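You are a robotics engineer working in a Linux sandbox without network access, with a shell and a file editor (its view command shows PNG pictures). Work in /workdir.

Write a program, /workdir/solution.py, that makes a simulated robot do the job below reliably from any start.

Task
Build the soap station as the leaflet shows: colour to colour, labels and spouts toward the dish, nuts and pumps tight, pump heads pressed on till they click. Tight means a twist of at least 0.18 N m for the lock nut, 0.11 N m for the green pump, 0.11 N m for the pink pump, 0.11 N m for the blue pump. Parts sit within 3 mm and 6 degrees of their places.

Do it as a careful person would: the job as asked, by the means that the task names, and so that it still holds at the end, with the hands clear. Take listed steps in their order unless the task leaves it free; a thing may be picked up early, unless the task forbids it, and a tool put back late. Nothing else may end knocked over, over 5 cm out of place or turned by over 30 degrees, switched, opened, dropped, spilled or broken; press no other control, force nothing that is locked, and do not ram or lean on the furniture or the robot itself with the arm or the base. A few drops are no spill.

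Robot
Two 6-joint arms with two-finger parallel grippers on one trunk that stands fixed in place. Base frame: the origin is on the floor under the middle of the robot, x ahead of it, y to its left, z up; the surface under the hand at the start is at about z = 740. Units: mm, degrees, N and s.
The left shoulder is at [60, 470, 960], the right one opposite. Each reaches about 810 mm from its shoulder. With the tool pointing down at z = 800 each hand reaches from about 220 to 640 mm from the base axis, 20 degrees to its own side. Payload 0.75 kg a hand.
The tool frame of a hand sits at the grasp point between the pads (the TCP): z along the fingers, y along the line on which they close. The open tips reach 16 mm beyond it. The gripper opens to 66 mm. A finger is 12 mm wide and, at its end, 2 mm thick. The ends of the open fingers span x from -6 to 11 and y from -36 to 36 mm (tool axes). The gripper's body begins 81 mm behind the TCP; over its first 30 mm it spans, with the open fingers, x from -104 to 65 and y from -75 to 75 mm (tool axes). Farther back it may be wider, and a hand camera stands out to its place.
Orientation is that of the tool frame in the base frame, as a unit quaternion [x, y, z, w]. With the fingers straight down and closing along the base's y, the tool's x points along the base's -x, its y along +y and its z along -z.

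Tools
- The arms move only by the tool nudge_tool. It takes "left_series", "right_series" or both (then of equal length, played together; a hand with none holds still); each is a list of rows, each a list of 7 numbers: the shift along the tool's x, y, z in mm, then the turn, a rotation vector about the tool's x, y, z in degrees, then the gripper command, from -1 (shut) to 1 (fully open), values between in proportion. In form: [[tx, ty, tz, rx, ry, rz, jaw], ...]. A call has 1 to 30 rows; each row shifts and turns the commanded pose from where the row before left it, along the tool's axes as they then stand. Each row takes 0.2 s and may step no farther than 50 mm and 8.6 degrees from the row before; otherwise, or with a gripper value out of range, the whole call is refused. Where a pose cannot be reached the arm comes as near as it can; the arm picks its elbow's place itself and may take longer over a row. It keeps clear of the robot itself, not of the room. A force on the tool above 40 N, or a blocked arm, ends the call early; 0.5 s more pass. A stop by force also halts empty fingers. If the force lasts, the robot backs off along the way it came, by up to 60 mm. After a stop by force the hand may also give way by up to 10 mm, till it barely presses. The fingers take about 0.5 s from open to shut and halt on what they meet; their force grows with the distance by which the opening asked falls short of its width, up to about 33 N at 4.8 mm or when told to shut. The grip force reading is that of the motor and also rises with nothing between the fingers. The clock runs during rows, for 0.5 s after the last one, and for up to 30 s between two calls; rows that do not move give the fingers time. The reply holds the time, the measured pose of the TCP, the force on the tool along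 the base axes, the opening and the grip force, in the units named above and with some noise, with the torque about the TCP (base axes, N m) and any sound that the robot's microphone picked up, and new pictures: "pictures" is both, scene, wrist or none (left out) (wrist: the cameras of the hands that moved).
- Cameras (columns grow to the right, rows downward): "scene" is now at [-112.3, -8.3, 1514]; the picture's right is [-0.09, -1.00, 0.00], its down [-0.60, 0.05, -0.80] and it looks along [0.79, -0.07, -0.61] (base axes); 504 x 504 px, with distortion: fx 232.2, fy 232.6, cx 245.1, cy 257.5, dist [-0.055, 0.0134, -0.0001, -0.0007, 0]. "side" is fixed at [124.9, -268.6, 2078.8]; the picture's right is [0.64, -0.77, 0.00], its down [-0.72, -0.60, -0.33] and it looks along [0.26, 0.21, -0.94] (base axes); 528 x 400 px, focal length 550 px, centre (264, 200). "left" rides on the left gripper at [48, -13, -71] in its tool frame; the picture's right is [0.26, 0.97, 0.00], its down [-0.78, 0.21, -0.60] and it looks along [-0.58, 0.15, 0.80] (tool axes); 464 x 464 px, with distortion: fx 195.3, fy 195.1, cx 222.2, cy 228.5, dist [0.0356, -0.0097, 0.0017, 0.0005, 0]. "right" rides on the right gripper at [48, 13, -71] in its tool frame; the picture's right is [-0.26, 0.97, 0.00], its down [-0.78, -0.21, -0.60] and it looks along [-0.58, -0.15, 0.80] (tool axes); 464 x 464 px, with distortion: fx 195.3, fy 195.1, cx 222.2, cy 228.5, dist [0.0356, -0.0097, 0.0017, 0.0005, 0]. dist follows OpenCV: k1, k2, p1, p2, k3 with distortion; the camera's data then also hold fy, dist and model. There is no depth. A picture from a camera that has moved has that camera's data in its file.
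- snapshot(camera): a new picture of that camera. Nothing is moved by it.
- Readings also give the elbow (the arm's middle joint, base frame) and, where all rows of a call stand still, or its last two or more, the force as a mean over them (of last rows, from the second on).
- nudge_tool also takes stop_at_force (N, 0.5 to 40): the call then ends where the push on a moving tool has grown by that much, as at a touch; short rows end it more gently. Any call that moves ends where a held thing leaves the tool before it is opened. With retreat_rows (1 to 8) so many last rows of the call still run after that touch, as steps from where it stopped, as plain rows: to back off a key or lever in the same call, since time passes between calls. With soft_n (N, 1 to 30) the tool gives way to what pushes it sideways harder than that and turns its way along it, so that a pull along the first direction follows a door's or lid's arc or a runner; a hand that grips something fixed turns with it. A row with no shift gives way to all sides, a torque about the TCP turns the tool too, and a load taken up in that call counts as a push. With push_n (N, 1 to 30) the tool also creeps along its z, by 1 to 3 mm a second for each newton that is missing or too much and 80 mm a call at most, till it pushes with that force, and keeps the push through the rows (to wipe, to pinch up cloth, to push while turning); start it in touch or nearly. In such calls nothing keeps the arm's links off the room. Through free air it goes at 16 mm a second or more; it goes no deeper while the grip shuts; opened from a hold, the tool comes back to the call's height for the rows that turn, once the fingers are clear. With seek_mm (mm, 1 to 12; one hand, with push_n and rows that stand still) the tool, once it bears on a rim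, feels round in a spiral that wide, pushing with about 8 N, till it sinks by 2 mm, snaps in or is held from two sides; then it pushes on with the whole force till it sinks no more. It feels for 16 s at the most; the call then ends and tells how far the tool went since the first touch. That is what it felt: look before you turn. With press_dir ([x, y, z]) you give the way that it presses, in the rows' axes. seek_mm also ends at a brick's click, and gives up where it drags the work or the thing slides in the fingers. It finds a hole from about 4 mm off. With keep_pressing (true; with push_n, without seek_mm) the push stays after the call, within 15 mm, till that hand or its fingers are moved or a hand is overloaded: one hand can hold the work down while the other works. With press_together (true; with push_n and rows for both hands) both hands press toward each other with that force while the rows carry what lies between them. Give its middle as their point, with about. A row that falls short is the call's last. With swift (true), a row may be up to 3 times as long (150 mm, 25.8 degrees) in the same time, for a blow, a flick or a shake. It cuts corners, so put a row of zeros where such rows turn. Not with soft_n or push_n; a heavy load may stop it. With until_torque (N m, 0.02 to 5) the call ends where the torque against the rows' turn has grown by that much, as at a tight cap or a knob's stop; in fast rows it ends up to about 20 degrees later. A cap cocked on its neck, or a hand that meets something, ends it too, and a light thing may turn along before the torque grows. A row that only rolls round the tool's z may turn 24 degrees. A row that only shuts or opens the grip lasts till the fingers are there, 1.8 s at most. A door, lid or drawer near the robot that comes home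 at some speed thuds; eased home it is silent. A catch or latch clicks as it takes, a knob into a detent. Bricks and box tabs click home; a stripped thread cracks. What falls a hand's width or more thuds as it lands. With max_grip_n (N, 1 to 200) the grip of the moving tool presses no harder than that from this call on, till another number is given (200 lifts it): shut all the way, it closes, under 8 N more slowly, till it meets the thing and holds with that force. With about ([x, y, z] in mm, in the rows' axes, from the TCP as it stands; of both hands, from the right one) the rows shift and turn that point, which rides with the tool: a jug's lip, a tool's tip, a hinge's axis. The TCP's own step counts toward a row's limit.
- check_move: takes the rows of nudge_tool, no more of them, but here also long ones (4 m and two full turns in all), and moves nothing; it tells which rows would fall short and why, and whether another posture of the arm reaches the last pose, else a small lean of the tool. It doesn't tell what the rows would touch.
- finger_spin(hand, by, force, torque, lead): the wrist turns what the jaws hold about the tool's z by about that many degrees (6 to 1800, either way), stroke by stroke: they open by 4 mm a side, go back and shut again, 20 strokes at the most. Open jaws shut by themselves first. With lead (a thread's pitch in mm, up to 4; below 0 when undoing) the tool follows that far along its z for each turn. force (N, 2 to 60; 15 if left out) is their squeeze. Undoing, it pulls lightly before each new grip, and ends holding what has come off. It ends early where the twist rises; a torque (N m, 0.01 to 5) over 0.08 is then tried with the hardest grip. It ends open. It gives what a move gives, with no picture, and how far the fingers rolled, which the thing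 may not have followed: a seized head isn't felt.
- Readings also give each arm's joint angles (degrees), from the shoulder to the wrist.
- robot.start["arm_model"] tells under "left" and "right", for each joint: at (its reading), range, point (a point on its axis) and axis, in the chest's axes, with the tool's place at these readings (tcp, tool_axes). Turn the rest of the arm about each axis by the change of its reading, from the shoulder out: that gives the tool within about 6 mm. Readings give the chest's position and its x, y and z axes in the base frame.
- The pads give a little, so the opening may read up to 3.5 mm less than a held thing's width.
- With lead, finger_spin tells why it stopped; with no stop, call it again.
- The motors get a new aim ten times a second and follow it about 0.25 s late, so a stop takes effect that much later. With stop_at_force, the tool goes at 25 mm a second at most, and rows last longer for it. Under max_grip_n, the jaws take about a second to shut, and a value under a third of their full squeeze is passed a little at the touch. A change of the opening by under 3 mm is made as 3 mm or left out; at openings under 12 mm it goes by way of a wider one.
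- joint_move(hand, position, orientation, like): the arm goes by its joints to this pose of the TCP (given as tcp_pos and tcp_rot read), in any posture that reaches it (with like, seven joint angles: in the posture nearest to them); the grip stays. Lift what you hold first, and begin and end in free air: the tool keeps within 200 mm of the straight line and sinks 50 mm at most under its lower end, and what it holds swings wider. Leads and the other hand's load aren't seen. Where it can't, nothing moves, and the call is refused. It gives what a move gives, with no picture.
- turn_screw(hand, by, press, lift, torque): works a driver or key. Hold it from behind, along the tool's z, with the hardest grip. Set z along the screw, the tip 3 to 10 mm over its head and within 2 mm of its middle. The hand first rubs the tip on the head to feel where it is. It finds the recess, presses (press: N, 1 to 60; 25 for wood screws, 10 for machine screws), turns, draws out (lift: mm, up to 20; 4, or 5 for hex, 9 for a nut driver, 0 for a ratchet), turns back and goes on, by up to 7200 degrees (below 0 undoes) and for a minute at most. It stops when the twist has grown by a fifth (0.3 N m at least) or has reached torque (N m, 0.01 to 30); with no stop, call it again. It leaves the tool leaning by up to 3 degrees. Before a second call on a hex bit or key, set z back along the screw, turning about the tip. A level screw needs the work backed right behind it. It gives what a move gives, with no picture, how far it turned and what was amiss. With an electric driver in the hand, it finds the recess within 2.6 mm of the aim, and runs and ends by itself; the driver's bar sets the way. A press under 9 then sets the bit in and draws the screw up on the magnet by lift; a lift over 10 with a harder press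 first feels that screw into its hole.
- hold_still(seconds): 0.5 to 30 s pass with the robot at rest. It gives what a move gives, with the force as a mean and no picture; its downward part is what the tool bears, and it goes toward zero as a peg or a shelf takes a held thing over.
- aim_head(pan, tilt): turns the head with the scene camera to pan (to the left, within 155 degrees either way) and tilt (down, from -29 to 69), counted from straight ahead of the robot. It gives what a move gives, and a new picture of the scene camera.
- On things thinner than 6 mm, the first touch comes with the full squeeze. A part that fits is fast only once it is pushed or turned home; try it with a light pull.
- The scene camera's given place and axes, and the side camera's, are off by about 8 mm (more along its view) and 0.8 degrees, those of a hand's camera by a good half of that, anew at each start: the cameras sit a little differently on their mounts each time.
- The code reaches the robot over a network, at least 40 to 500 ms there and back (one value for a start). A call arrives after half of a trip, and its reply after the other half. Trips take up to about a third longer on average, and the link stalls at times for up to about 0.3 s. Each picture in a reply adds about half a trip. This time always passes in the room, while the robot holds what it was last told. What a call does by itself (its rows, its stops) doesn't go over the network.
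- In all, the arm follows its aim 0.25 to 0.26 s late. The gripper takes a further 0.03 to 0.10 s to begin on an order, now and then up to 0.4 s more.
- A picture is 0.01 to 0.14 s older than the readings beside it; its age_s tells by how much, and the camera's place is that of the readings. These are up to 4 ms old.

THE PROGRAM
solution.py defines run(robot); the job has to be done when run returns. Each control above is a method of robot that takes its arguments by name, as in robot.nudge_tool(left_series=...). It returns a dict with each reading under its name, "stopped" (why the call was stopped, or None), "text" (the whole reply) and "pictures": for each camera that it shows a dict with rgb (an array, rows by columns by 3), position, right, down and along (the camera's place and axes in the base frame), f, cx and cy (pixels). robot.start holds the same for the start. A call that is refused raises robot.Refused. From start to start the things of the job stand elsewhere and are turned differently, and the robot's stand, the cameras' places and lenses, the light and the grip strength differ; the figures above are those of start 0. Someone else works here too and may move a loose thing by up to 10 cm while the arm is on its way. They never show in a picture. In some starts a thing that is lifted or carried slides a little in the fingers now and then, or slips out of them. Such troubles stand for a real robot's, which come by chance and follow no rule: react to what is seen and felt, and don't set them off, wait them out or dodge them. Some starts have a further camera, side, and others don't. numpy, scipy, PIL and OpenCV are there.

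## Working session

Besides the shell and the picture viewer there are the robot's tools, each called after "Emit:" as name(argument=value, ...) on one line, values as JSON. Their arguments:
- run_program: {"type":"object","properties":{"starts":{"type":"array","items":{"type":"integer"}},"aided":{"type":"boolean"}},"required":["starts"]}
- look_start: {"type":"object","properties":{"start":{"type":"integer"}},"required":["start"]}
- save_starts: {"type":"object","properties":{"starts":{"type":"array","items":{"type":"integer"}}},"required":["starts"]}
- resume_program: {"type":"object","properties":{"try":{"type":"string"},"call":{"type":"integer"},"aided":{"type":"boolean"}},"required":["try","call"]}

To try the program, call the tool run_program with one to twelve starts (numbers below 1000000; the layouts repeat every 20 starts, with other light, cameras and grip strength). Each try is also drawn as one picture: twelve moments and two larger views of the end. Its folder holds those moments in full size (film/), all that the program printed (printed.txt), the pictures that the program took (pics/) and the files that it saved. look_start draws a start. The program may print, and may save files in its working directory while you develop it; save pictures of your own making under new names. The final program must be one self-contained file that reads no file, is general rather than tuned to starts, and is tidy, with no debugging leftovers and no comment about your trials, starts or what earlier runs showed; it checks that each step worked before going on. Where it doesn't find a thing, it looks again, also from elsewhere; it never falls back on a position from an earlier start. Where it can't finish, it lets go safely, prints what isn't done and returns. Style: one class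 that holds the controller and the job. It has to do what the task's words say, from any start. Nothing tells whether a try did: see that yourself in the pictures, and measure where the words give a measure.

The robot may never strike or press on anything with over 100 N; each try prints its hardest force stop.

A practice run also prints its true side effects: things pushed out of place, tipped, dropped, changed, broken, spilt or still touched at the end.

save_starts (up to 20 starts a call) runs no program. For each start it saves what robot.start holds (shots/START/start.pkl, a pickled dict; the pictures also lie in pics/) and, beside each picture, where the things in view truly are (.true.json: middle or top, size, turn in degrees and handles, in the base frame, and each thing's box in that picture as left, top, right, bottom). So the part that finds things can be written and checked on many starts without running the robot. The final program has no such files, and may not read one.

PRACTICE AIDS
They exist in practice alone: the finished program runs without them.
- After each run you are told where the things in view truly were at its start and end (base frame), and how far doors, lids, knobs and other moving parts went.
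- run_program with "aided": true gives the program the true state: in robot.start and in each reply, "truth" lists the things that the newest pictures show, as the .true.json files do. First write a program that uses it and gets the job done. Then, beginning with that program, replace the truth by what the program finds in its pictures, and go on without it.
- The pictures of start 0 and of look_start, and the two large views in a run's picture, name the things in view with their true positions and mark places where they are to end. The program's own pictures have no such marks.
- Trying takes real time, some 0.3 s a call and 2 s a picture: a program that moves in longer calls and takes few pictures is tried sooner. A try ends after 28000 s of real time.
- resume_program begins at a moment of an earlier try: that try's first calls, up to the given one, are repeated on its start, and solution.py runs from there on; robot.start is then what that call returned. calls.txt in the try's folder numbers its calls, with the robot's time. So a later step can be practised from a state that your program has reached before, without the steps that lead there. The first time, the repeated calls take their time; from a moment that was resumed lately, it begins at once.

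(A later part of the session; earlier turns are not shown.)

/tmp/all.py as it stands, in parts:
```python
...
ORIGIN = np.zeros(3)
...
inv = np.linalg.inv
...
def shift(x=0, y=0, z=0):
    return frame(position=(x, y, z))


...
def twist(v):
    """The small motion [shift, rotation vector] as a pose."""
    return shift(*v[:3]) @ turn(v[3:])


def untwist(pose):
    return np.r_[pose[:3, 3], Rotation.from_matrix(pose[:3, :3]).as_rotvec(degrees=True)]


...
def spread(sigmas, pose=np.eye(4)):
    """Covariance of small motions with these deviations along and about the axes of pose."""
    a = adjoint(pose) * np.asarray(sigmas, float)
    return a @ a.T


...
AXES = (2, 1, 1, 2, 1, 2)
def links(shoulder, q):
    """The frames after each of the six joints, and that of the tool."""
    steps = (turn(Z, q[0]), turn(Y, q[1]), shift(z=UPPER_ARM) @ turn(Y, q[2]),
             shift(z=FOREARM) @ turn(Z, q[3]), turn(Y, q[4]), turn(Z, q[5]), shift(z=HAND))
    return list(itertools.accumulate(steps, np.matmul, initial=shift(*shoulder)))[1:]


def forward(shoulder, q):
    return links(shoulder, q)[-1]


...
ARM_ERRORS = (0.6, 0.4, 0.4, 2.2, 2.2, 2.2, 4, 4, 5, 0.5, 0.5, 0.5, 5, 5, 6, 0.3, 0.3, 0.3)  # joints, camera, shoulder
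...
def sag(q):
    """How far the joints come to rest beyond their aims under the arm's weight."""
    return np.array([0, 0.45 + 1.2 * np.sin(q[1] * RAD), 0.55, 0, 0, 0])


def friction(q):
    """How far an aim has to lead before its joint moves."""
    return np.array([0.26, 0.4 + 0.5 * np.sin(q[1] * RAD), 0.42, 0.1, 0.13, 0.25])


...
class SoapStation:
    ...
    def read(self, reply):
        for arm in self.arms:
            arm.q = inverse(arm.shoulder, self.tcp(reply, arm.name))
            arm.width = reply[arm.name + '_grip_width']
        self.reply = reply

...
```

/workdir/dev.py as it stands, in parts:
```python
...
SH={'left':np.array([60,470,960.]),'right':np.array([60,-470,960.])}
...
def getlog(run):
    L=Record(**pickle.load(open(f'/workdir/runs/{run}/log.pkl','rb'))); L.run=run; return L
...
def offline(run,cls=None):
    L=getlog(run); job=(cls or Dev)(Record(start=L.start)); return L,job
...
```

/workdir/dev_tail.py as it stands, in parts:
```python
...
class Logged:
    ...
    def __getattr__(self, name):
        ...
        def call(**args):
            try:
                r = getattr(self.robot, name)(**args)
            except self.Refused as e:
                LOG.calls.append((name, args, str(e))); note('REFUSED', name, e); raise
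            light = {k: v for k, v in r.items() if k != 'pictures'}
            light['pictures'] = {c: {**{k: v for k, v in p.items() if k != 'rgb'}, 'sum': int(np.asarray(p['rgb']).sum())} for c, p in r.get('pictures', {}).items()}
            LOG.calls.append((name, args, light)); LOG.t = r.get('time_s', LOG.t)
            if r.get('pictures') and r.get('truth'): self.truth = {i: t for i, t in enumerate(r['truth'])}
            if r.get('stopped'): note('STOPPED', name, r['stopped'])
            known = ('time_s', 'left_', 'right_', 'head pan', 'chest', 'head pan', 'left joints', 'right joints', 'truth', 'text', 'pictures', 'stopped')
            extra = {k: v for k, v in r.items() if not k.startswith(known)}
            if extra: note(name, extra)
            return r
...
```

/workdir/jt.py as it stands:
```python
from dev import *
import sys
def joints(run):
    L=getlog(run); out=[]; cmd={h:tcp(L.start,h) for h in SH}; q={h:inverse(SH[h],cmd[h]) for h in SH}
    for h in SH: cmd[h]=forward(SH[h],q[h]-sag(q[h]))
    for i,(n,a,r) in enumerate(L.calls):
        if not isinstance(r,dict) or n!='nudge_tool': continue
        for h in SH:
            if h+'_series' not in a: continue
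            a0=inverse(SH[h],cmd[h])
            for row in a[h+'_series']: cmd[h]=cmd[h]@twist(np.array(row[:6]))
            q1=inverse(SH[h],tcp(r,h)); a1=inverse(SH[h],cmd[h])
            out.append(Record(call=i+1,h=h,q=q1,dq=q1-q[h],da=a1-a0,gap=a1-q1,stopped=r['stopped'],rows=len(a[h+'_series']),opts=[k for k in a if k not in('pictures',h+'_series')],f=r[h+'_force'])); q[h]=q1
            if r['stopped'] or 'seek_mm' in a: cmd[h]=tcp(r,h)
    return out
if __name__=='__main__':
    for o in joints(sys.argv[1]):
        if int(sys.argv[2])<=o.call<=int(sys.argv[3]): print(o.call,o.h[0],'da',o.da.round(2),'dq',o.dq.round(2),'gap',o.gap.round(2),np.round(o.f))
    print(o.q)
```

```bash
cd /workdir && cat > jf.py <<'E'
from jt import *
import glob
runs=[r.split('/')[-1] for r in glob.glob('runs/025_*')+glob.glob('runs/024_*')]
D=[]
for k,r in enumerate(runs):
    for o in joints(r):
        if not o.stopped and not o.opts and np.abs(o.gap).max()<4.5: o.run=r; D.append(o)
def feats(q):
    F=links(ORIGIN,q); out=[]
    for j,(link,ax) in enumerate(zip(F,AXES)):
        a=link[:3,ax]; t=lambda v: a@np.cross(v,-Z)
        out.append([t(F[1][:3,2])*(j<=1),t(F[2][:3,2])*(j<=2),t(F[6][:3,0]),t(F[6][:3,1]),t(F[6][:3,2]),1])
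    return np.array(out)
A=np.array([feats(o.q) for o in D]); G=np.array([o.gap for o in D]); dq=np.array([o.dq for o in D]); R=np.array([o.run for o in D]); H=np.array([o.h for o in D])
big=np.abs(dq).max(1)>6
print(len(D),big.sum())
for j in range(6):
    m=(np.abs(dq[:,j])>0.4)&~big&(np.abs(dq).max(1)<6); s=np.sign(dq[:,j])
    for name,m in(('small',m),('big',big&(np.abs(dq[:,j])>3))):
        M=np.c_[A[:,j],s]; w=np.ones(len(M))
        for _ in range(6):
            c=np.linalg.lstsq((M*w[:,None])[m],(G[:,j]*w)[m],rcond=1e-4)[0]; e=G[:,j]-M@c; w=1/np.sqrt(1+(e/0.25)**2)
        old=G[:,j]+np.array([sag(o.q)[j] for o in D])-s*np.array([friction(o.q)[j] for o in D])
        print(j,name,m.sum(),c.round(2),'mad %.2f'%np.median(np.abs(e[m])),'old %.2f'%np.median(np.abs(old[m])), ' '.join('%.2f'%np.median((e*s)[m&(R==r)&(H==h)]+c[-1]) for r in runs[:4] for h in SH if (m&(R==r)&(H==h)).sum()>8))
E
python jf.py
```

```text
1528 682
0 small 62 [ 0.    0.    0.    0.    0.   -0.29  1.35] mad 1.04 old 1.00 2.15 0.69
0 big 592 [ 0.    0.    0.    0.   -0.   -0.06  0.24] mad 0.10 old 0.11 0.20 0.37 0.24 0.21 0.03 0.18 0.27 0.29
1 small 216 [-0.91  3.87 -0.12  0.01  0.67 -3.84  0.93] mad 0.43 old 0.58 1.33 0.21 0.91 0.78 1.03 0.93 0.59 1.07
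1 big 613 [-1.19 -0.17 -0.03 -0.01 -0.25 -0.19  0.75] mad 0.23 old 0.27 0.62 0.62 0.76 0.65 0.52 0.84 0.72 0.72
2 small 252 [ 0.   -1.55  0.28  0.08  0.1   0.9   0.26] mad 0.45 old 0.49 0.35 0.55 0.28 0.47 0.17 0.18 0.41 0.06
2 big 610 [ 0.   -1.43 -0.05 -0.   -0.15  0.76  0.4 ] mad 0.28 old 0.26 0.38 0.49 0.39 0.23 0.18 0.35 0.43 0.36
3 small 204 [ 0.   -0.   -0.3  -0.12  0.28 -0.18  0.01] mad 0.41 old 0.43 0.18 0.14 0.22 -0.16 -0.19 0.05 -0.11 0.11
3 big 574 [ 0.   -0.    0.02 -0.02 -0.64  0.06  0.1 ] mad 0.16 old 0.28 -0.00 0.23 0.06 0.12 -0.24 0.02 0.09 0.11
4 small 373 [ 0.    0.    0.25 -0.21  0.99  0.29 -0.06] mad 0.38 old 0.41 0.01 0.61 -0.02 0.07 -0.34 0.01 0.08 -0.03
4 big 613 [ 0.   -0.    0.02 -0.01 -0.19  0.09  0.11] mad 0.23 old 0.23 0.07 0.13 0.07 -0.01 0.40 0.12 0.16 0.14
5 small 268 [ 0.    0.    3.37 -0.44  0.    0.1   0.21] mad 0.39 old 0.48 0.17 0.25 0.22 0.36 0.02 0.12 0.45 0.02
5 big 646 [ 0.   -0.    0.07 -0.03  0.   -0.05  0.37] mad 0.20 old 0.22 0.41 0.54 0.36 0.29 0.57 0.34 0.46 0.38
```

```bash
cd /workdir && python - <<'E'
s=open('jt.py').read()
s=s.replace("def joints(run):","def joints(run,hyp=1):").replace("    for h in SH: cmd[h]=forward(SH[h],q[h]-sag(q[h]))\n","""    for h in SH:
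        if hyp: cmd[h]=forward(SH[h],q[h]-sag(q[h]))
        if hyp==2: cmd[h][:3,:3]=np.diag([-1,1,-1])
""")
open('jt.py','w').write(s)
s=open('jf.py').read()
s=s.replace("joints(r)","joints(r,int(sys.argv[1]))").replace("(('small',m),('big',big&(np.abs(dq[:,j])>3)))","(('big',big&(np.abs(dq[:,j])>3)),)")
open('jf.py','w').write(s)
E
for h in 0 1 2; do python jf.py $h | sed 's/  */ /g'; done
```

```text
1527 681
0 big 591 [ 0. 0. -0. 0. 0. -0. 0.17] mad 0.14 old 0.15 0.19 0.17 0.20 0.10 0.05 -0.01 0.23 0.22
1 big 612 [-0.88 0.19 -0.11 0.07 0.56 -0.03 0.76] mad 0.22 old 0.73 0.68 0.82 0.79 0.71 0.55 0.87 0.71 0.76
2 big 609 [ 0. -2.51 0.12 0.05 -0.18 2.39 0.21] mad 0.39 old 0.58 0.19 0.15 0.28 -0.07 -0.03 0.13 0.31 0.06
3 big 573 [ 0. 0. -0.17 -0.05 0.75 -0.31 0.19] mad 0.36 old 0.48 0.23 0.23 0.26 -0.07 0.01 0.48 0.21 0.24
4 big 612 [ 0. 0. -0.13 0.03 -0.06 -0.07 0.06] mad 0.28 old 0.32 0.08 0.06 0.00 -0.06 0.36 0.27 0.12 0.12
5 big 645 [ 0. -0. -0.05 -0.03 -0. 0.08 0.32] mad 0.29 old 0.30 0.39 0.28 0.33 0.16 0.63 0.46 0.44 0.18
1528 682
0 big 592 [ 0. 0. 0. 0. -0. -0.06 0.24] mad 0.10 old 0.11 0.20 0.37 0.24 0.21 0.03 0.18 0.27 0.29
1 big 613 [-1.19 -0.17 -0.03 -0.01 -0.25 -0.19 0.75] mad 0.23 old 0.27 0.62 0.62 0.76 0.65 0.52 0.84 0.72 0.72
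2 big 610 [ 0. -1.43 -0.05 -0. -0.15 0.76 0.4 ] mad 0.28 old 0.26 0.38 0.49 0.39 0.23 0.18 0.35 0.43 0.36
3 big 574 [ 0. -0. 0.02 -0.02 -0.64 0.06 0.1 ] mad 0.16 old 0.28 -0.00 0.23 0.06 0.12 -0.24 0.02 0.09 0.11
4 big 613 [ 0. -0. 0.02 -0.01 -0.19 0.09 0.11] mad 0.23 old 0.23 0.07 0.13 0.07 -0.01 0.40 0.12 0.16 0.14
5 big 646 [ 0. -0. 0.07 -0.03 0. -0.05 0.37] mad 0.20 old 0.22 0.41 0.54 0.36 0.29 0.57 0.34 0.46 0.38
1527 681
0 big 591 [ 0. -0. 0. 0. -0. -0.01 0.22] mad 0.11 old 0.11 0.20 0.33 0.21 0.21 0.06 0.08 0.26 0.26
1 big 612 [-0.6 -0.37 -0.06 0.07 0.04 -0.31 0.71] mad 0.41 old 0.43 0.41 0.93 0.67 0.62 0.49 1.25 0.64 0.69
2 big 609 [ 0. -3.25 -0.07 -0.12 -0.68 2.47 0.34] mad 0.39 old 0.39 0.37 0.26 0.36 0.13 0.16 0.22 0.35 0.25
3 big 573 [ 0. 0. -0.02 0.02 -0.26 -0.08 0.13] mad 0.18 old 0.23 0.10 0.11 0.09 0.02 -0.19 0.15 0.19 0.15
4 big 612 [ 0. -0. -0.05 0.04 0.35 0.37 0.12] mad 0.38 old 0.45 0.03 -0.01 0.12 0.05 0.26 0.16 0.22 0.17
5 big 645 [ 0. 0. 0.06 -0.14 0. 0.07 0.36] mad 0.36 old 0.36 0.44 0.41 0.28 0.25 0.59 0.48 0.46 0.19
```

```bash
cd /workdir && python - <<'E'
from dev import *
L=getlog('025_start134')
for f in L.fits:
    if f['name']=='dish' and 78<=f['call']<=160:
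        w=f['world']; print(f['call'],untwist(inv(w['stand']@shift(0,-34,12))@w['dish']).round(1),untwist(w['stand'])[[0,1,5]].round(1),f['q'].round(1))
E
```

```text
78 [  1.7   1.1  25.8  -0.3   0.  179.5] [363.2  32.6 -87.5] [ 60.4  58.9  54.6   5.1  57.6 -35.6]
80 [   0.3   -2.     8.8   -0.4   -0.6 -179.6] [363.2  32.6 -87.5] [ 60.5  60.3  55.4   6.1  55.3 -37.1]
81 [  1.5  -0.6   6.6  -0.4   0.2 179.7] [363.2  32.6 -87.5] [ 60.5  60.6  55.2   5.4  55.4 -36.1]
83 [  -1.4    0.5   12.5    0.5    0.4 -179.7] [363.2  32.6 -87.5] [ 60.7  60.5  54.1   4.9  56.4 -36.2]
92 [  0.6   0.2  12.7   0.1  -0.6 179.4] [363.2  32.6 -87.5] [ 60.6  60.2  55.4   5.3  55.1 -36.2]
94 [ -1.    0.2  10.8   0.2   0.2 180. ] [363.2  32.6 -87.5] [ 60.5  60.8  54.4   5.8  55.8 -37.1]
95 [  -1.4    0.6   10.9   -0.3   -0.2 -180. ] [363.2  32.6 -87.5] [ 60.5  60.9  54.2   5.8  55.9 -37.2]
102 [ -0.1  -0.4  13.    0.5   0.5 179.9] [363.2  32.6 -87.5] [ 60.4  60.4  54.9   6.1  55.7 -37.3]
104 [  3.2   0.2  12.8   1.1  -0.3 179.7] [363.2  32.6 -87.5] [ 60.5  60.5  55.    5.6  55.7 -37. ]
106 [  0.3   1.   12.9   0.5   0.2 179.9] [363.2  32.6 -87.5] [ 60.6  61.6  52.8   5.6  57.2 -36.9]
113 [  -2.1   -1.    14.6    3.8   -0.7 -178.8] [363.3  32.6 -87.5] [ 60.8  61.7  52.7   6.1  56.8 -37.4]
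115 [  -1.8   -0.3   13.9   -0.1    0.7 -179.9] [363.3  32.6 -87.5] [ 60.5  59.8  57.    7.2  51.9 -37.8]
117 [ -1.3   0.6  11.1  -0.4  -0.4 179.5] [363.2  32.6 -87.5] [ 60.5  60.4  56.4   7.   52.2 -37.3]
125 [   2.5    0.8   10.9    0.1   -0.3 -179.8] [363.2  32.6 -87.5] [ 60.1  60.1  57.6   8.1  51.3 -38.8]
127 [  -1.5    1.    11.2   -0.8    0.4 -179.9] [363.2  32.6 -87.5] [ 60.3  60.1  57.5   8.   50.4 -38.5]
129 [   1.     0.9   10.2   -0.     0.2 -179.8] [363.2  32.6 -87.5] [ 60.3  60.1  57.6   7.7  50.7 -38.4]
135 [  2.1   0.1  11.4  -0.3   0.1 180. ] [363.2  32.6 -87.5] [ 60.3  59.9  57.6   7.9  51.  -38.2]
136 [  1.6   0.4  10.9   0.1  -0.4 180. ] [363.2  32.6 -87.5] [ 60.4  59.8  58.1   7.8  50.  -38.1]
137 [   0.8    0.4   11.    -0.3    0.4 -179.9] [363.2  32.6 -87.5] [ 60.4  59.8  58.    8.   50.  -38.2]
144 [ -1.6   0.3  12.3   0.3  -0.  180. ] [363.2  32.6 -87.5] [ 60.5  60.1  57.1   8.2  50.6 -38. ]
145 [ -1.6   0.4  12.1   0.3  -0.  180. ] [363.2  32.6 -87.5] [ 60.5  60.1  57.1   8.2  50.6 -38. ]
146 [  -1.6    0.7   11.5   -0.3   -0.5 -179.9] [363.2  32.6 -87.5] [ 60.4  60.3  56.8   8.5  50.9 -38.3]
153 [   1.5    0.5   12.9   -0.5    0.3 -179.9] [363.2  32.6 -87.5] [ 60.3  59.4  58.5   8.3  49.8 -38.4]
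155 [   2.3    0.5   10.5    0.1   -0.6 -179.9] [363.2  32.6 -87.5] [ 60.2  59.9  57.8   8.6  50.6 -38.6]
156 [  2.2   0.6  10.3   0.4   0.8 180. ] [363.2  32.6 -87.5] [ 60.   59.9  57.9   9.   50.5 -38.8]
```

```bash
cd /workdir && cat > tr.py <<'E'
import sys,re
run=sys.argv[1]; a=int(sys.argv[2]) if len(sys.argv)>2 else 0; b=int(sys.argv[3]) if len(sys.argv)>3 else 99999; mode=sys.argv[4] if len(sys.argv)>4 else ''
out=[]
for l in open(f'/workdir/runs/{run}/trace.txt'):
    w=l.split()
    if not w: continue
    if not w[0].isdigit(): out.append(l.rstrip()[:160]); continue
    if not a<=int(w[0])<=b: continue
    t=' '.join(w[2:]); t=re.sub(r'-?\d+\.\d*(e-?\d+)?',lambda m:('%.2f'%float(m[0]) if 'share' in t[:m.start()][-7:] or 'torque' in t or 'twist' in t else '%.1f'%float(m[0])).replace('.0 ',' '),t); t=re.sub(r'-?0\.0\b','0',t).replace('[ ','[').replace(' ]',']'); t=re.sub(r'\.0\b','',t)
    if w[2]=='fit' and (' ok ' in t and 'f' not in mode or 'fingers' in t): continue
    if w[2] in('locate','label') and int(w[0])<30: continue
    if 's' in mode and w[2] not in ('TROUBLE','STOPPED','truth','relay','drag','plan','twist','confirm','REFUSED','cpu','locate'): continue
    if w[2]=='sunk' and 'v' not in mode: out[-1]+=' >'+t[5:].strip('[]').split()[2]; continue
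    if w[2]=='lag' and 'v' not in mode: out[-1]+=' '+t[4:]; continue
    if w[2]=='roll' and 'v' not in mode: out[-1]+=' %s:%s'%(w[3].split('.')[0],w[5][:4]); continue
    out.append(w[0]+' '+t[:150])
print('\n'.join(out))
E
python tr.py 025_start122 0 200
```

```text
30 label pink bottle [-1.9 -0.6 1.2 -3.1]
30 locate blue bottle share 0.80 n 300 [508.6 377.9 744.8 0.1 0.1 89.9]
30 label blue bottle [-0.8 -1.2 1.8 -1.8]
30 locate green head share 0.66 n 259 [373.3 321.6 744.1 -0.1 0.1 -24.7]
30 locate pink head share 0.78 n 268 [372.8 395 744.1 -0.2 0.1 -24.8]
30 locate blue head share 0.66 n 159 [372.7 469.3 743.9 -0.2 0.1 -25]
30 locate green pump share 0.79 n 300 [436.9 377.4 818.4 0.2 0.1 -0.1]
30 locate pink pump share 0.83 n 349 [437.5 303.8 818.3 0.2 0 -0.1]
30 locate blue pump share 0.66 n 152 [555.8 372.9 759.4 97 46.2 -96.8]
30 locate parts tray share 0.95 n 398 [473 -172.2 736.4 0.4 0 0.3]
30 locate bar share 0.90 n 1184 [473.5 -243.8 756.1 0 -0.1 0.4]
30 locate dish share 0.97 n 337 [422.3 -97 745 1.3 -0.1 0.3]
30 locate grid share 0.90 n 610 [423 -172 744.3 -0.1 0 0.4]
30 locate nut 1 share 0.82 n 202 [528.8 -168.2 743.4 -0.1 -0.1 0]
30 locate nut 2 share 0.88 n 159 [528.8 -168.2 743.6 -0.1 -0.1 -0.1]
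30 label green bottle [3.2 -5.3 -0.6 -1.6]
33 label pink bottle [1 -3.1 -2.5 0]
33 label blue bottle [1.8 -2.5 -0.8 -1.2]
33 ===== surveyed
33 plan dish 4.3 right 40
42 gripped dish 42.8 of 44 [0.3 -1.3 -0.4 -0.1 -0.3 0.6]
47 hover [-0.1 -0.2 10.1 -0.1 0.1 -0.3] >8.6 >5.4 >1.8 >1.8 >1.8 >1.9
54 down [2 0.4 0.7 -1.1 1.3 -0.4]
56 left [2.6 0.2 -0.4 -0.6 -0.1 -0.2]
56 ===== put dish
56 truth drip dish [1.6 -33.2 12 0]
58 fit dish SLID share 0.93 n 75 off 3.4 [0.4 -0.1 7.2 -5.2 -1.3 0.7]
59 fit dish SLID share 0.95 n 79 off 2.8 [-1.9 0.5 -6 3.7 0.1 0.2]
60 review dish 3 [0.8 0.3 1.1 -1.7 -0.6 0.1]
60 ===== put dish
60 truth drip dish [1.6 -33.2 12 0]
60 ===== put grid
60 truth drip grid [-118 -235.5 4 -13]
60 drag left 10 59.7 30 of 30 [483.7 83.6 740 0 0 13.5] [408.3 79.8 740 0 0 90]
70 gripped stand 59.8 of 59.7 [-0.3 0.2 -1.1 0 0.1 0.1] [-13.9 -12.3 0] [15.4 10.6 0] [15.2 10.7 0] [13.1 9.4 0] [7.9 7.7 0]
82 dragged [404.6 83 739.9 0 0 86.7]
82 drag left -30 11.1 1 of 1 [404.6 83 739.9 0 0 86.7] [408.3 79.8 740 0 0 90]
91 gripped stand 11.3 of 11.1 [0.1 0.1 1.1 0.3 -0.1 -0.2] [1.2 -4.3 0] [0.1 -1.6 0]
98 dragged [407.1 80.6 740 0 0 88.1]
98 relay grid 30.6 right 0 [486.5 -134.4 744 0 0 -157.5]
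109 gripped grid 34.7 of 36 [-1.4 1.1 0.1 0.3 -0.3 -0.2]
111 fit grid SLID share 0.80 n 134 off 2.8 [-3.3 0.1 -7 0.3 -2.9 -0.2]
116 fit grid BAD share 0.38 n 74 off 3.9 [2 0.4 0 0 -0.2 0]
117 fit grid BAD share 0.37 n 51 off 1.2 [-0.7 0.1 0.6 -0.1 0.2 0]
119 fit grid SLID share 0.70 n 106 off 1.6 [1.5 -2.9 0.1 0.9 0.3 3.8]
120 fit grid SLID share 0.72 n 99 off 1.7 [-1.8 -4 0.8 -0.1 0.1 4.6]
120 ===== put grid
120 truth drip grid [-211.1 -85.4 4 114]
120 ===== put grid
120 truth drip grid [-211.1 -85.4 4 114]
120 drag left 10 59.7 38 of 38 [407.4 80.8 740 0 0 88.2] [463.3 25.8 740 0 0 0]
129 gripped stand 59.8 of 59.7 [0.2 -0.5 0.4 0.5 0.4 -0.5] [-21 -30.2 0] [-1.2 5.5 0] [13.5 15.8 0] [15.9 15.6 0] [16 14.7 0]
141 dragged [445.1 17.7 740 0 0 -2.4]
141 drag left 10 59.7 3 of 3 [445.1 17.7 740 0 0 -2.4] [463.3 25.8 740 0 0 0]
150 gripped stand 59.8 of 59.7 [1.2 0.3 0.7 -0.1 0.3 0] [16 8.3 0] [7 10 0] [-2.4 3.2 0] [-3.5 0.7 0] [-4.1 -3.4 0]
161 dragged [464.9 30.6 740 0 0 -0.6]
161 relay grid 30.2 right 0 [473.3 -112.3 744 0 0 176.4]
163 fit grid SLID share 0.69 n 121 off 2.6 [1 7.6 0.2 -0.1 0.1 -8.3]
170 gripped grid 34.9 of 36 [0.2 0.3 -0.6 0 0.2 0]
171 fit grid SLID share 0.67 n 100 off 2.9 [-6.3 0.1 6.1 -0.5 6.2 -0.5]
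178 fit grid SLID share 0.71 n 102 off 1.2 [1.8 -2 -0.2 0.3 0.3 2]
178 ===== put grid
178 truth drip grid [7.4 -139.9 4 177]
178 ===== put grid
178 truth drip grid [7.4 -139.9 4 177]
178 drag left 10 59.7 39 of 39 [464.9 30.5 740 0 0 -0.7] [391.3 70.8 740 0 0 90]
188 gripped stand 59.8 of 59.7 [-0.4 -0.2 0.2 -0.1 -0.1 -0.1] [-19 -12.9 0] [15.7 10 0] [16.5 10.4 0] [15.9 10.1 0] [13.4 8.9 0]
200 dragged [383.8 71.1 740 0 0 86.8]
200 drag left -30 11.1 2 of 2 [383.8 71.1 740 0 0 86.8] [391.3 70.8 740 0 0 90]
```

```bash
cd /workdir && python tr.py 025_start121
```

```text
5 fit stand SLID share 0.91 n 417 off 1.2 [4.2 1.1 1.5 -0.4 -0.2 -0.2]
8 fit stand SLID share 0.98 n 446 off 1.6 [-1.3 4.2 0.3 -0.1 -0.5 -0.2]
9 fit stand SLID share 0.95 n 449 off 2.7 [-3 -5.5 -1.4 0.4 -0.6 0.7]
10 fit stand SLID share 0.97 n 105 off 1.7 [-5.8 3 0.6 0.1 0.4 -0.5]
11 fit stand BAD share 0.75 n 13 off 2.2 [0.1 1.3 0.3 0.1 0 -0.3]
12 fit stand SLID share 0.89 n 242 off 1.5 [6.4 -1.5 -0.2 -0.3 0.1 0]
14 fit stand SLID share 0.82 n 146 off 2.1 [-3 -2.6 -1.7 0.4 0.4 -0.7]
23 fit stand BAD share 1.00 n 13 off 0.7 [-0.3 0.2 0.1 0 0.1 0.1]
31 locate grid share 0.88 n 594 [371 -228.2 741.4 0.1 0.2 -0.6]
31 locate nut 1 share 0.74 n 204 [491.4 -227.1 740.5 0 0 0]
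31 locate nut 2 share 0.78 n 76 [491.5 -227.1 740.4 0 0 0.1]
31 label green bottle [2 -4.8 -0.4 -0.9]
31 label pink bottle [2 -2.1 0 -0.8]
31 label blue bottle [2 -1.2 -0.3 -1.2]
31 ===== surveyed
31 drag left 10 59.7 22 of 22 [405.7 57 738.3 0.1 0.2 -34.6] [355 33.8 740 0 0 -90]
33 fit stand SLID share 0.97 n 434 off 3.3 [4.8 5.9 2.5 -0.4 -0.4 0.2]
40 STOPPED nudge_tool stopped in row 4 (left hand): the force on the tool passed its limit at 46 N (the readings are from after the stop); the commanded 
40 nudge_tool {'stops so far': '1, the hardest at 46 N'}
40 TROUBLE the left arm was stopped: stopped in row 4 (left hand): the force on the tool passed its limit at 46 N (the readings are from after the stop);
41 nudge_tool {'stops so far': '1, the hardest at 46 N'}
42 nudge_tool {'stops so far': '1, the hardest at 46 N'}
43 nudge_tool {'stops so far': '1, the hardest at 46 N'}
44 nudge_tool {'stops so far': '1, the hardest at 46 N'}
44 fit stand SLID share 0.96 n 519 off 2.8 [-3.9 -2.4 -1.3 0.4 -0.5 0.1]
45 nudge_tool {'stops so far': '1, the hardest at 46 N'}
45 fit stand SLID share 0.98 n 500 off 1.8 [4.3 4.2 0.9 -0.1 0.1 -0.3]
46 nudge_tool {'stops so far': '1, the hardest at 46 N'}
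47 nudge_tool {'stops so far': '1, the hardest at 46 N'}
48 nudge_tool {'stops so far': '1, the hardest at 46 N'}
48 ===== put dish
48 truth drip dish [91.5 -192.8 4 34]
48 drag left 10 59.7 16 of 16 [414 60.7 739.7 -0.1 -0.3 -34.7] [355 33.8 740 0 0 -90]
49 nudge_tool {'stops so far': '1, the hardest at 46 N'}
50 nudge_tool {'stops so far': '1, the hardest at 46 N'}
51 nudge_tool {'stops so far': '1, the hardest at 46 N'}
52 nudge_tool {'stops so far': '1, the hardest at 46 N'}
53 nudge_tool {'stops so far': '1, the hardest at 46 N'}
54 nudge_tool {'stops so far': '1, the hardest at 46 N'}
55 nudge_tool {'stops so far': '1, the hardest at 46 N'}
56 nudge_tool {'stops so far': '1, the hardest at 46 N'}
57 nudge_tool {'stops so far': '1, the hardest at 46 N'}
57 gripped stand 59.9 of 59.7 [0.7 3.5 3.4 0 -0.2 0.2]
58 nudge_tool {'stops so far': '1, the hardest at 46 N'} [-32.6 -19.3 0]
59 nudge_tool {'stops so far': '1, the hardest at 46 N'} [6.1 1.4 0]
60 nudge_tool {'stops so far': '1, the hardest at 46 N'} [13.7 5.2 0]
61 nudge_tool {'stops so far': '1, the hardest at 46 N'} [13.5 5.6 0]
62 nudge_tool {'stops so far': '1, the hardest at 46 N'} [13.3 6 0]
63 nudge_tool {'stops so far': '1, the hardest at 46 N'}
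64 nudge_tool {'stops so far': '1, the hardest at 46 N'}
65 nudge_tool {'stops so far': '1, the hardest at 46 N'}
66 nudge_tool {'stops so far': '1, the hardest at 46 N'}
67 nudge_tool {'stops so far': '1, the hardest at 46 N'}
67 fit stand SLID share 0.93 n 445 off 1.2 [0.5 -4.9 -0.1 0.2 0.2 0.2]
68 nudge_tool {'stops so far': '1, the hardest at 46 N'}
68 fit stand SLID share 0.98 n 434 off 1.9 [-1.5 5 -0.5 -0.1 -0.5 0.1]
68 dragged [338.5 33.7 739.5 -0.2 -0.3 -84.5]
68 drag left 10 59.7 3 of 3 [338.5 33.7 739.5 -0.2 -0.3 -84.5] [355 33.8 740 0 0 -90]
69 nudge_tool {'stops so far': '1, the hardest at 46 N'}
70 nudge_tool {'stops so far': '1, the hardest at 46 N'}
71 nudge_tool {'stops so far': '1, the hardest at 46 N'}
72 nudge_tool {'stops so far': '1, the hardest at 46 N'}
73 nudge_tool {'stops so far': '1, the hardest at 46 N'}
74 nudge_tool {'stops so far': '1, the hardest at 46 N'}
75 STOPPED nudge_tool stopped in row 5 (left hand): the force on the tool passed its limit at 43 N (the readings are from after the stop); the commanded 
75 nudge_tool {'stops so far': '2, the hardest at 46 N'}
75 TROUBLE the left arm was stopped: stopped in row 5 (left hand): the force on the tool passed its limit at 43 N (the readings are from after the stop);
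76 nudge_tool {'stops so far': '2, the hardest at 46 N'}
77 nudge_tool {'stops so far': '2, the hardest at 46 N'}
78 nudge_tool {'stops so far': '2, the hardest at 46 N'}
79 nudge_tool {'stops so far': '2, the hardest at 46 N'}
79 fit stand SLID share 0.98 n 385 off 1.5 [-0.6 -3.8 -0.7 0.3 0.1 0.1]
80 nudge_tool {'stops so far': '2, the hardest at 46 N'}
81 nudge_tool {'stops so far': '2, the hardest at 46 N'}
82 nudge_tool {'stops so far': '2, the hardest at 46 N'}
83 nudge_tool {'stops so far': '2, the hardest at 46 N'}
83 ===== put dish
83 truth drip dish [192.4 22 4 84]
83 plan dish 3 right 10
84 nudge_tool {'stops so far': '2, the hardest at 46 N'}
85 nudge_tool {'stops so far': '2, the hardest at 46 N'}
86 nudge_tool {'stops so far': '2, the hardest at 46 N'}
87 nudge_tool {'stops so far': '2, the hardest at 46 N'}
88 nudge_tool {'stops so far': '2, the hardest at 46 N'}
89 nudge_tool {'stops so far': '2, the hardest at 46 N'}
90 nudge_tool {'stops so far': '2, the hardest at 46 N'}
91 nudge_tool {'stops so far': '2, the hardest at 46 N'}
92 nudge_tool {'stops so far': '2, the hardest at 46 N'}
92 gripped dish 42.8 of 44 [-0.2 1 0 0.1 0 0.1]
93 nudge_tool {'stops so far': '2, the hardest at 46 N'}
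94 nudge_tool {'stops so far': '2, the hardest at 46 N'}
94 fit stand SLID share 0.94 n 273 off 2.1 [-5.6 -2.2 -1.1 -0.5 -0.4 -0.6]
95 nudge_tool {'stops so far': '2, the hardest at 46 N'}
96 nudge_tool {'stops so far': '2, the hardest at 46 N'}
97 nudge_tool {'stops so far': '2, the hardest at 46 N'}
98 nudge_tool {'stops so far': '2, the hardest at 46 N'}
98 hover [0.1 -0.1 9.3 -0.3 0 0.2]
99 nudge_tool {'stops so far': '2, the hardest at 46 N'} >5.1
100 nudge_tool {'stops so far': '2, the hardest at 46 N'} >1.1
101 nudge_tool {'stops so far': '2, the hardest at 46 N'}
101 down [0.6 0.4 0.2 -0.3 0 0]
102 nudge_tool {'stops so far': '2, the hardest at 46 N'}
103 nudge_tool {'stops so far': '2, the hardest at 46 N'}
103 left [-0.1 0 0.1 -0.2 -0.6 -0.1]
103 ===== put dish
103 truth drip dish [-0.6 -34.1 12 179]
104 nudge_tool {'stops so far': '2, the hardest at 46 N'}
105 nudge_tool {'stops so far': '2, the hardest at 46 N'}
105 fit stand SLID share 0.89 n 412 off 1.5 [6.1 -0.4 0.2 0.2 0.2 0.5]
106 nudge_tool {'stops so far': '2, the hardest at 46 N'}
106 fit stand SLID share 0.91 n 382 off 1.9 [-0.9 6.7 0.8 0 -0.4 -0.2]
107 nudge_tool {'stops so far': '2, the hardest at 46 N'}
107 fit stand SLID share 0.94 n 397 off 1.5 [-4 -0.6 -0.6 0.1 -0.4 -0.2]
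107 review dish 3 [0 0 0.2 -0.4 -0.2 -0.1]
107 ===== put dish
107 truth drip dish [-0.6 -34.1 12 179]
107 plan grid 3.2 right -20
108 nudge_tool {'stops so far': '2, the hardest at 46 N'}
109 nudge_tool {'stops so far': '2, the hardest at 46 N'}
110 nudge_tool {'stops so far': '2, the hardest at 46 N'}
111 nudge_tool {'stops so far': '2, the hardest at 46 N'}
112 nudge_tool {'stops so far': '2, the hardest at 46 N'}
113 nudge_tool {'stops so far': '2, the hardest at 46 N'}
114 nudge_tool {'stops so far': '2, the hardest at 46 N'}
115 nudge_tool {'stops so far': '2, the hardest at 46 N'}
115 gripped grid 34.7 of 36 [0.4 -1.2 0.3 0.3 -0.1 0.3]
116 nudge_tool {'stops so far': '2, the hardest at 46 N'}
117 nudge_tool {'stops so far': '2, the hardest at 46 N'}
117 fit stand SLID share 0.99 n 181 off 1.6 [0.5 -6.4 0.3 0 0.4 0]
118 nudge_tool {'stops so far': '2, the hardest at 46 N'}
119 nudge_tool {'stops so far': '2, the hardest at 46 N'}
120 nudge_tool {'stops so far': '2, the hardest at 46 N'}
121 nudge_tool {'stops so far': '2, the hardest at 46 N'}
122 nudge_tool {'stops so far': '2, the hardest at 46 N'}
122 hover [0.1 -1.4 15.5 0.3 0 0.1]
123 nudge_tool {'stops so far': '2, the hardest at 46 N'} >12.2
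124 nudge_tool {'stops so far': '2, the hardest at 46 N'} >8.3
125 nudge_tool {'stops so far': '2, the hardest at 46 N'} >4.4
126 nudge_tool {'stops so far': '2, the hardest at 46 N'} >2.6
127 nudge_tool {'stops so far': '2, the hardest at 46 N'}
127 down [-1.7 -0.3 2.6 1.4 1.5 -0.3]
128 nudge_tool {'stops so far': '2, the hardest at 46 N'}
129 nudge_tool {'stops so far': '2, the hardest at 46 N'}
129 left [-1.2 1 1.3 0.6 1.1 -0.2]
129 ===== put grid
129 truth drip grid [-1.7 -35 16 0]
130 nudge_tool {'stops so far': '2, the hardest at 46 N'}
131 nudge_tool {'stops so far': '2, the hardest at 46 N'}
132 nudge_tool {'stops so far': '2, the hardest at 46 N'}
132 fit stand SLID share 0.88 n 396 off 1.9 [-0.1 6.3 -0.8 -0.2 -0.2 0]
133 nudge_tool {'stops so far': '2, the hardest at 46 N'}
133 fit stand SLID share 0.94 n 343 off 2.2 [-2.7 2.2 1.3 -0.4 0.1 -0.2]
133 fit grid SLID share 0.79 n 125 off 2.1 [-0.1 -2.9 -0.2 -2.4 0.1 1.1]
133 review grid 3 [-1.3 -1.8 1 -1.4 1 0.8]
133 ===== put grid
133 truth drip grid [-1.7 -35 16 0]
133 plan green bottle 0.1 left 0
134 nudge_tool {'stops so far': '2, the hardest at 46 N'}
135 nudge_tool {'stops so far': '2, the hardest at 46 N'}
136 nudge_tool {'stops so far': '2, the hardest at 46 N'}
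137 nudge_tool {'stops so far': '2, the hardest at 46 N'}
138 nudge_tool {'stops so far': '2, the hardest at 46 N'}
139 nudge_tool {'stops so far': '2, the hardest at 46 N'}
140 nudge_tool {'stops so far': '2, the hardest at 46 N'}
140 fit green bottle BAD share 0.23 n 24 off 1.7 [0.3 0.3 0.3 -0.1 0.1 0]
141 nudge_tool {'stops so far': '2, the hardest at 46 N'}
142 nudge_tool {'stops so far': '2, the hardest at 46 N'}
142 gripped green bottle 20.7 of 22 [1.2 1.1 2.2 0 0.7 0]
143 nudge_tool {'stops so far': '2, the hardest at 46 N'}
143 fit green bottle BAD share 0.34 n 24 off 3.9 [-0.3 5.3 0.1 2.7 0.2 -0.7]
144 nudge_tool {'stops so far': '2, the hardest at 46 N'}
144 fit green bottle BAD share 0.17 n 12 off 0.5 [0.1 0 0 0.1 0 -0.1]
145 nudge_tool {'stops so far': '2, the hardest at 46 N'}
146 nudge_tool {'stops so far': '2, the hardest at 46 N'}
146 fit green bottle BAD share 0.19 n 14 off 0.8 [0.2 0.9 0 0.5 0 -0.2]
147 nudge_tool {'stops so far': '2, the hardest at 46 N'}
147 fit green bottle BAD share 0.21 n 15 off 1.3 [0.1 1.7 0 0.9 0 -0.3]
148 nudge_tool {'stops so far': '2, the hardest at 46 N'}
149 nudge_tool {'stops so far': '2, the hardest at 46 N'}
149 fit green bottle BAD share 0.21 n 15 off 0.6 [0.2 -0.3 0 -0.1 0 0.3]
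149 hover [3 0.3 26.2 -0.1 -0.3 0.1]
150 nudge_tool {'stops so far': '2, the hardest at 46 N'} >22.1
151 nudge_tool {'stops so far': '2, the hardest at 46 N'} >20.3
152 nudge_tool {'stops so far': '2, the hardest at 46 N'} >20.3
153 nudge_tool {'stops so far': '2, the hardest at 46 N'} >20.2
154 nudge_tool {'stops so far': '2, the hardest at 46 N'} >20.3
155 nudge_tool {'stops so far': '2, the hardest at 46 N'}
156 nudge_tool {'stops so far': '2, the hardest at 46 N'}
157 nudge_tool {'stops so far': '2, the hardest at 46 N'}
157 fit green bottle BAD share 0.24 n 18 off 0.7 [0.2 0.9 0 0.5 -0.1 -0.1]
158 nudge_tool {'stops so far': '2, the hardest at 46 N'}
158 fit green bottle BAD share 0.23 n 17 off 0.5 [0.2 0.4 0 0.3 0 -0.1]
158 hover [0 -0.1 24 0 0 0]
159 nudge_tool {'stops so far': '2, the hardest at 46 N'} >20.4
160 nudge_tool {'stops so far': '2, the hardest at 46 N'} >20.3
161 nudge_tool {'stops so far': '2, the hardest at 46 N'} >20.4
162 nudge_tool {'stops so far': '2, the hardest at 46 N'} >20.4
163 nudge_tool {'stops so far': '2, the hardest at 46 N'}
164 nudge_tool {'stops so far': '2, the hardest at 46 N'}
165 nudge_tool {'stops so far': '2, the hardest at 46 N'}
165 fit green bottle BAD share 0.20 n 15 off 0.7 [0.2 0.8 0 0.5 -0.1 -0.2]
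166 nudge_tool {'stops so far': '2, the hardest at 46 N'}
166 fit green bottle BAD share 0.20 n 15 off 0.5 [0.2 0 0 0.1 -0.1 0]
167 nudge_tool {'stops so far': '2, the hardest at 46 N'}
167 fit green bottle BAD share 0.18 n 13 off 0.8 [0.2 1 0 0.6 0 -0.2]
167 hover [-0.4 -1.1 23.1 -0.4 0.3 0]
168 nudge_tool {'stops so far': '2, the hardest at 46 N'} >20.2
169 nudge_tool {'stops so far': '2, the hardest at 46 N'} >20.2
170 nudge_tool {'stops so far': '2, the hardest at 46 N'} >20.4
171 nudge_tool {'stops so far': '2, the hardest at 46 N'} >20.4
172 nudge_tool {'stops so far': '2, the hardest at 46 N'}
173 nudge_tool {'stops so far': '2, the hardest at 46 N'}
174 nudge_tool {'stops so far': '2, the hardest at 46 N'}
174 fit green bottle BAD share 0.21 n 16 off 0.6 [0.2 0.1 0 0.1 0 0]
174 hover [-0.4 0.1 24.2 0.1 -0.1 0.1]
175 nudge_tool {'stops so far': '2, the hardest at 46 N'} >21.8
176 nudge_tool {'stops so far': '2, the hardest at 46 N'} >20.5
177 nudge_tool {'stops so far': '2, the hardest at 46 N'} >20.5
178 nudge_tool {'stops so far': '2, the hardest at 46 N'} >20.5
179 nudge_tool {'stops so far': '2, the hardest at 46 N'} >20.5
180 nudge_tool {'stops so far': '2, the hardest at 46 N'}
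181 nudge_tool {'stops so far': '2, the hardest at 46 N'}
182 nudge_tool {'stops so far': '2, the hardest at 46 N'}
182 fit green bottle BAD share 0.19 n 14 off 0.9 [0.3 1.1 0 0.6 -0.1 -0.2]
182 hover [-0.2 -0.9 23.2 -0.2 0.2 0]
183 nudge_tool {'stops so far': '2, the hardest at 46 N'} >20.2
184 nudge_tool {'stops so far': '2, the hardest at 46 N'} >20.2
185 nudge_tool {'stops so far': '2, the hardest at 46 N'} >20.3
186 nudge_tool {'stops so far': '2, the hardest at 46 N'} >20.1
187 nudge_tool {'stops so far': '2, the hardest at 46 N'}
188 nudge_tool {'stops so far': '2, the hardest at 46 N'}
189 nudge_tool {'stops so far': '2, the hardest at 46 N'}
189 fit green bottle BAD share 0.17 n 12 off 0.5 [0.1 0.1 0 0.1 0 0]
190 nudge_tool {'stops so far': '2, the hardest at 46 N'}
190 fit green bottle BAD share 0.17 n 12 off 0.6 [0.3 0.2 0 0.2 -0.1 0]
191 nudge_tool {'stops so far': '2, the hardest at 46 N'}
191 fit green bottle BAD share 0.18 n 13 off 0.5 [0.3 0 0 0.1 -0.1 0.1]
191 hover [0.9 0.3 24.8 -0.3 -0.1 0.2]
192 nudge_tool {'stops so far': '2, the hardest at 46 N'} >21.2
193 nudge_tool {'stops so far': '2, the hardest at 46 N'} >20.3
194 nudge_tool {'stops so far': '2, the hardest at 46 N'} >20.3
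195 nudge_tool {'stops so far': '2, the hardest at 46 N'} >20.3
196 nudge_tool {'stops so far': '2, the hardest at 46 N'}
197 nudge_tool {'stops so far': '2, the hardest at 46 N'}
198 nudge_tool {'stops so far': '2, the hardest at 46 N'}
198 fit green bottle BAD share 0.23 n 17 off 1 [0.3 1.2 0 0.7 -0.1 -0.2]
198 hover [-1.4 -0.6 21.8 -0.1 -0.1 -0.1]
199 nudge_tool {'stops so far': '2, the hardest at 46 N'} >20.2
200 nudge_tool {'stops so far': '2, the hardest at 46 N'} >20.1
201 nudge_tool {'stops so far': '2, the hardest at 46 N'} >20
202 nudge_tool {'stops so far': '2, the hardest at 46 N'} >20.2
203 nudge_tool {'stops so far': '2, the hardest at 46 N'}
204 nudge_tool {'stops so far': '2, the hardest at 46 N'}
205 nudge_tool {'stops so far': '2, the hardest at 46 N'}
205 fit green bottle BAD share 0.20 n 14 off 1 [0.5 1.1 0 0.6 -0.2 0]
206 nudge_tool {'stops so far': '2, the hardest at 46 N'}
206 fit green bottle BAD share 0.16 n 11 off 1.1 [-0.5 1 0 0.6 0.2 -0.3]
207 nudge_tool {'stops so far': '2, the hardest at 46 N'}
207 fit green bottle BAD share 0.15 n 11 off 0.7 [0.5 0.3 0 0.2 -0.1 0.1]
207 hover [0.1 -2.5 23.6 -0.3 0.5 0]
208 nudge_tool {'stops so far': '2, the hardest at 46 N'} >20.2
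209 nudge_tool {'stops so far': '2, the hardest at 46 N'} >19.7
210 nudge_tool {'stops so far': '2, the hardest at 46 N'} >19.7
211 nudge_tool {'stops so far': '2, the hardest at 46 N'} >19.7
212 nudge_tool {'stops so far': '2, the hardest at 46 N'}
212 TROUBLE the green bottle does not go in
213 nudge_tool {'stops so far': '2, the hardest at 46 N'}
214 nudge_tool {'stops so far': '2, the hardest at 46 N'}
215 nudge_tool {'stops so far': '2, the hardest at 46 N'}
216 nudge_tool {'stops so far': '2, the hardest at 46 N'}
216 fit stand SLID share 0.96 n 174 off 1.6 [1.9 -4.1 -0.3 0.4 0.2 0.1]
217 nudge_tool {'stops so far': '2, the hardest at 46 N'}
217 fit stand SLID share 0.96 n 173 off 0.9 [-1.9 2.6 -0.3 0.1 -0.2 -0.2]
217 ===== put green bottle
217 truth green pump bottle [42 -68.8 143 78]
217 ork
    task()
    ~~~~^^
  File "solution.py", line 1870, in assemble
    self.checkpoint(step.action + ' ' + step.name)
    ~~~~~~~~~~~~~~~^^^^^^^^^^^^^^^^^^^^^^^^^^^^^^^
  File "solution.py", line 1990, in checkpoint
    if st is not None and label.split(' ', 1)[-1].rstrip(' 12') == NAMES[t['name']]: note('  truth', t['name'], untwist(inv(st) @ true_pose(t)).round(1)[[0, 1, 
                                                                   ~~~~~^^^^^^^^^^^
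KeyError: 'blue pyjama top'
217 cpu 39
```

```bash
cd /workdir && sed -i "s/'pictures', 'stopped')/'pictures', 'stopped', 'stops so far')/" dev_tail.py && sed -i "s/    if not a<=int(w\[0\])<=b: continue/    if not a<=int(w[0])<=b or 'stops so far' in l: continue/" tr.py && cat > t33.py <<'E'
# batch calibration residuals over the stand fits of a log
from dev import *
import sys
from scipy.optimize import least_squares
run=sys.argv[1]; last=int(sys.argv[2]); L,job=offline(run)
F=[f for f in L.fits if f['name']=='stand' and f['good'] and f['call']<=last and f['share']>.8]
def gravity(q):
    Fr=links(ORIGIN,q); return np.array([link[:3,ax]@np.cross(Fr[6][:3,2]*(1 if j>2 else .3)+Fr[2][:3,2]*(j<=2)*.6+Fr[1][:3,2]*(j<=1),-Z) for j,(link,ax) in enumerate(zip(Fr,AXES))])
for arm in job.arms:
    G=[f for f in F if f['arm']==arm.name]; S0=G[-1]['world']['stand']
    def res(x,flex,show=False):
        out=[]
        for f in G:
            cam=arm.base@forward(ORIGIN,f['q']+x[:6]+flex*x[18:]*gravity(f['q']))@arm.mount@twist(x[6:12]); e=untwist(inv(f['pose'])@inv(cam)@S0@twist(x[12:18]))
            if show: print(f['call'],e.round(1),np.sqrt(np.diag(f['cov'])).round(1)[:3],f['q'].round())
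            out.append(np.linalg.solve(np.linalg.cholesky(f['cov']+spread((.3,)*3+(.1,)*3)),e))
        return np.r_[np.concatenate(out),x/np.r_[ARM_ERRORS[:12],20,20,8,1,1,3,[1]*6]]
    for flex in (0,1):
        r=least_squares(res,np.zeros(24),args=(flex,)); print(arm.name,len(G),'flex',flex,'chi2 %.0f'%(2*r.cost),r.x.round(1))
    if len(sys.argv)>3: res(r.x,1,True)
E
python t33.py 025_start121 31 v | sed 's/  */ /g'; python tr.py 025_start121 0 14 f
```

```text
left 10 flex 0 chi2 31 [-0. 0.1 0.2 -3.4 -0.5 1.5 -0.1 -1.7 0.7 0.2 -0.1 0. 1.3 -0.2 -2. -0.3 0.2 0.7 0. 0. 0. 0. 0. 0. ]
left 10 flex 1 chi2 28 [-0. 0.1 0.2 -3.4 -0.5 1.4 -0.2 -1.6 0.6 0.2 -0.1 0. 0.7 -0.1 -2.1 -0.3 0.2 0.8 0. 0. 0.1 0.1 -0.2 0. ]
4 [ 0.1 0. 0. -0.1 -0.1 -0.1] [0.2 0.4 0.3] [-18. 44. 65. -35. 82. 94.]
5 [-0.2 -0.2 0.1 0. 0. -0. ] [0.2 0.2 0.2] [-36. 12. 115. -36. 30. 62.]
6 [-0. 0.1 -0.6 -0.1 -0.2 -0. ] [0.1 0.1 0.3] [-48. 37. 58. -3. 84. 10.]
7 [-0. -0.1 0.1 0. -0. 0. ] [0.3 0.1 0.2] [-70. 8. 117. 39. 32. -72.]
8 [-0.1 0. 0.3 0. 0.1 0. ] [0.1 0.2 0.2] [-70. 57. 38. 22. 91. -95.]
9 [0.1 0.1 0.1 0.2 0.1 0.1] [0.1 0.1 0.2] [ -35. 56. 34. -25. 89. -124.]
10 [ 0.2 -0.3 0.6 0. -0. -0.2] [0.4 0.4 0.7] [ -41. 56. 41. 18. 106. -143.]
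12 [ 0.1 0.3 0.1 -0. -0. 0.1] [0.6 0.6 0.7] [-11. 1. 106. -9. 72. 7.]
13 [-0.3 -0.4 -0.5 -0.2 0.1 -0. ] [0.2 0.3 0.4] [-37. 36. 62. 22. 102. 76.]
14 [ 1.7 -2. -1.2 0.2 -0.1 0.7] [0.6 1. 0.6] [ -2. 32. 75. -11. 83. 159.]
right 9 flex 0 chi2 17 [ 0. 0.3 0.1 -1.2 0.6 1.1 -1.2 -3.1 -11.8 -0.4 0.2 0.3 1.8 2.1 0. -0.2 -0. 0.1 0. 0. 0. 0. 0. 0. ]
right 9 flex 1 chi2 17 [ 0. 0.1 0.1 -1.2 0.6 1.1 -1.2 -3. -12. -0.4 0.2 0.2 1.9 2.2 1. -0.2 -0. 0.1 0. 0.1 0.1 -0.1 -0.1 0. ]
16 [-0.3 0.1 -0.2 0. 0.3 0.1] [0.1 0.1 0.3] [ 51. 47. 42. 5. 72. -159.]
17 [ 0.2 -0.3 0. -0.2 0. 0. ] [0.3 0.3 0.4] [ 36. 59. 31. 25. 90. -85.]
18 [-0. 0.2 -0.1 -0. 0. 0. ] [0.2 0.4 0.3] [ 42. 25. 95. 31. 38. -65.]
19 [-0.1 -0. -0. -0.1 0. 0. ] [0.2 0.2 0.3] [56. 42. 53. 2. 76. -9.]
20 [-0.2 -0.1 0.1 0.1 0. 0.1] [0.3 0.3 0.3] [ 85. 46. 60. -36. 74. 63.]
21 [ 0.3 0.1 0.1 0.1 -0.1 -0.1] [0.1 0.1 0.3] [ 69. 55. 29. -12. 82. 122.]
22 [ 0.1 -0. -0.1 0. -0.1 -0.1] [0.7 0.1 0.6] [ 35. 43. 48. 5. 93. 143.]
24 [-0.1 -0.1 -0. -0. 0. -0. ] [0.3 0.4 0.4] [39. 18. 91. -0. 68. 4.]
26 [ 0.1 0.1 0.1 -0. -0.1 0. ] [0.4 0.3 0.3] [ 16. 57. 37. 20. 103. -149.]
4 fit stand ok share 0.91 n 382 off 1.9 [-12 7 -21 2.8 1.7 -1.9]
5 fit stand SLID share 0.91 n 417 off 1.2 [4.2 1.1 1.5 -0.4 -0.2 -0.2]
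6 fit stand ok share 0.97 n 442 off 3.1 [-2.8 2 -1.7 -0.3 0.3 0.3]
7 fit stand ok share 0.96 n 361 off 3.6 [0.6 -1.4 1.7 -0.4 -0.3 -0.7]
8 fit stand SLID share 0.98 n 446 off 1.6 [-1.3 4.2 0.3 -0.1 -0.5 -0.2]
9 fit stand SLID share 0.95 n 449 off 2.7 [-3 -5.5 -1.4 0.4 -0.6 0.7]
10 fit stand SLID share 0.97 n 105 off 1.7 [-5.8 3 0.6 0.1 0.4 -0.5]
11 fit stand BAD share 0.75 n 13 off 2.2 [0.1 1.3 0.3 0.1 0 -0.3]
12 fit stand SLID share 0.89 n 242 off 1.5 [6.4 -1.5 -0.2 -0.3 0.1 0]
13 fit stand ok share 0.91 n 308 off 2.8 [-1.9 0.9 -1.4 0.1 0.7 0.2]
14 fit stand SLID share 0.82 n 146 off 2.1 [-3 -2.6 -1.7 0.4 0.4 -0.7]
    task()
    ~~~~^^
  File "solution.py", line 1870, in assemble
    self.checkpoint(step.action + ' ' + step.name)
    ~~~~~~~~~~~~~~~^^^^^^^^^^^^^^^^^^^^^^^^^^^^^^^
  File "solution.py", line 1990, in checkpoint
    if st is not None and label.split(' ', 1)[-1].rstrip(' 12') == NAMES[t['name']]: note('  truth', t['name'], untwist(inv(st) @ true_pose(t)).round(1)[[0, 1, 
                                                                   ~~~~~^^^^^^^^^^^
KeyError: 'blue pyjama top'
```

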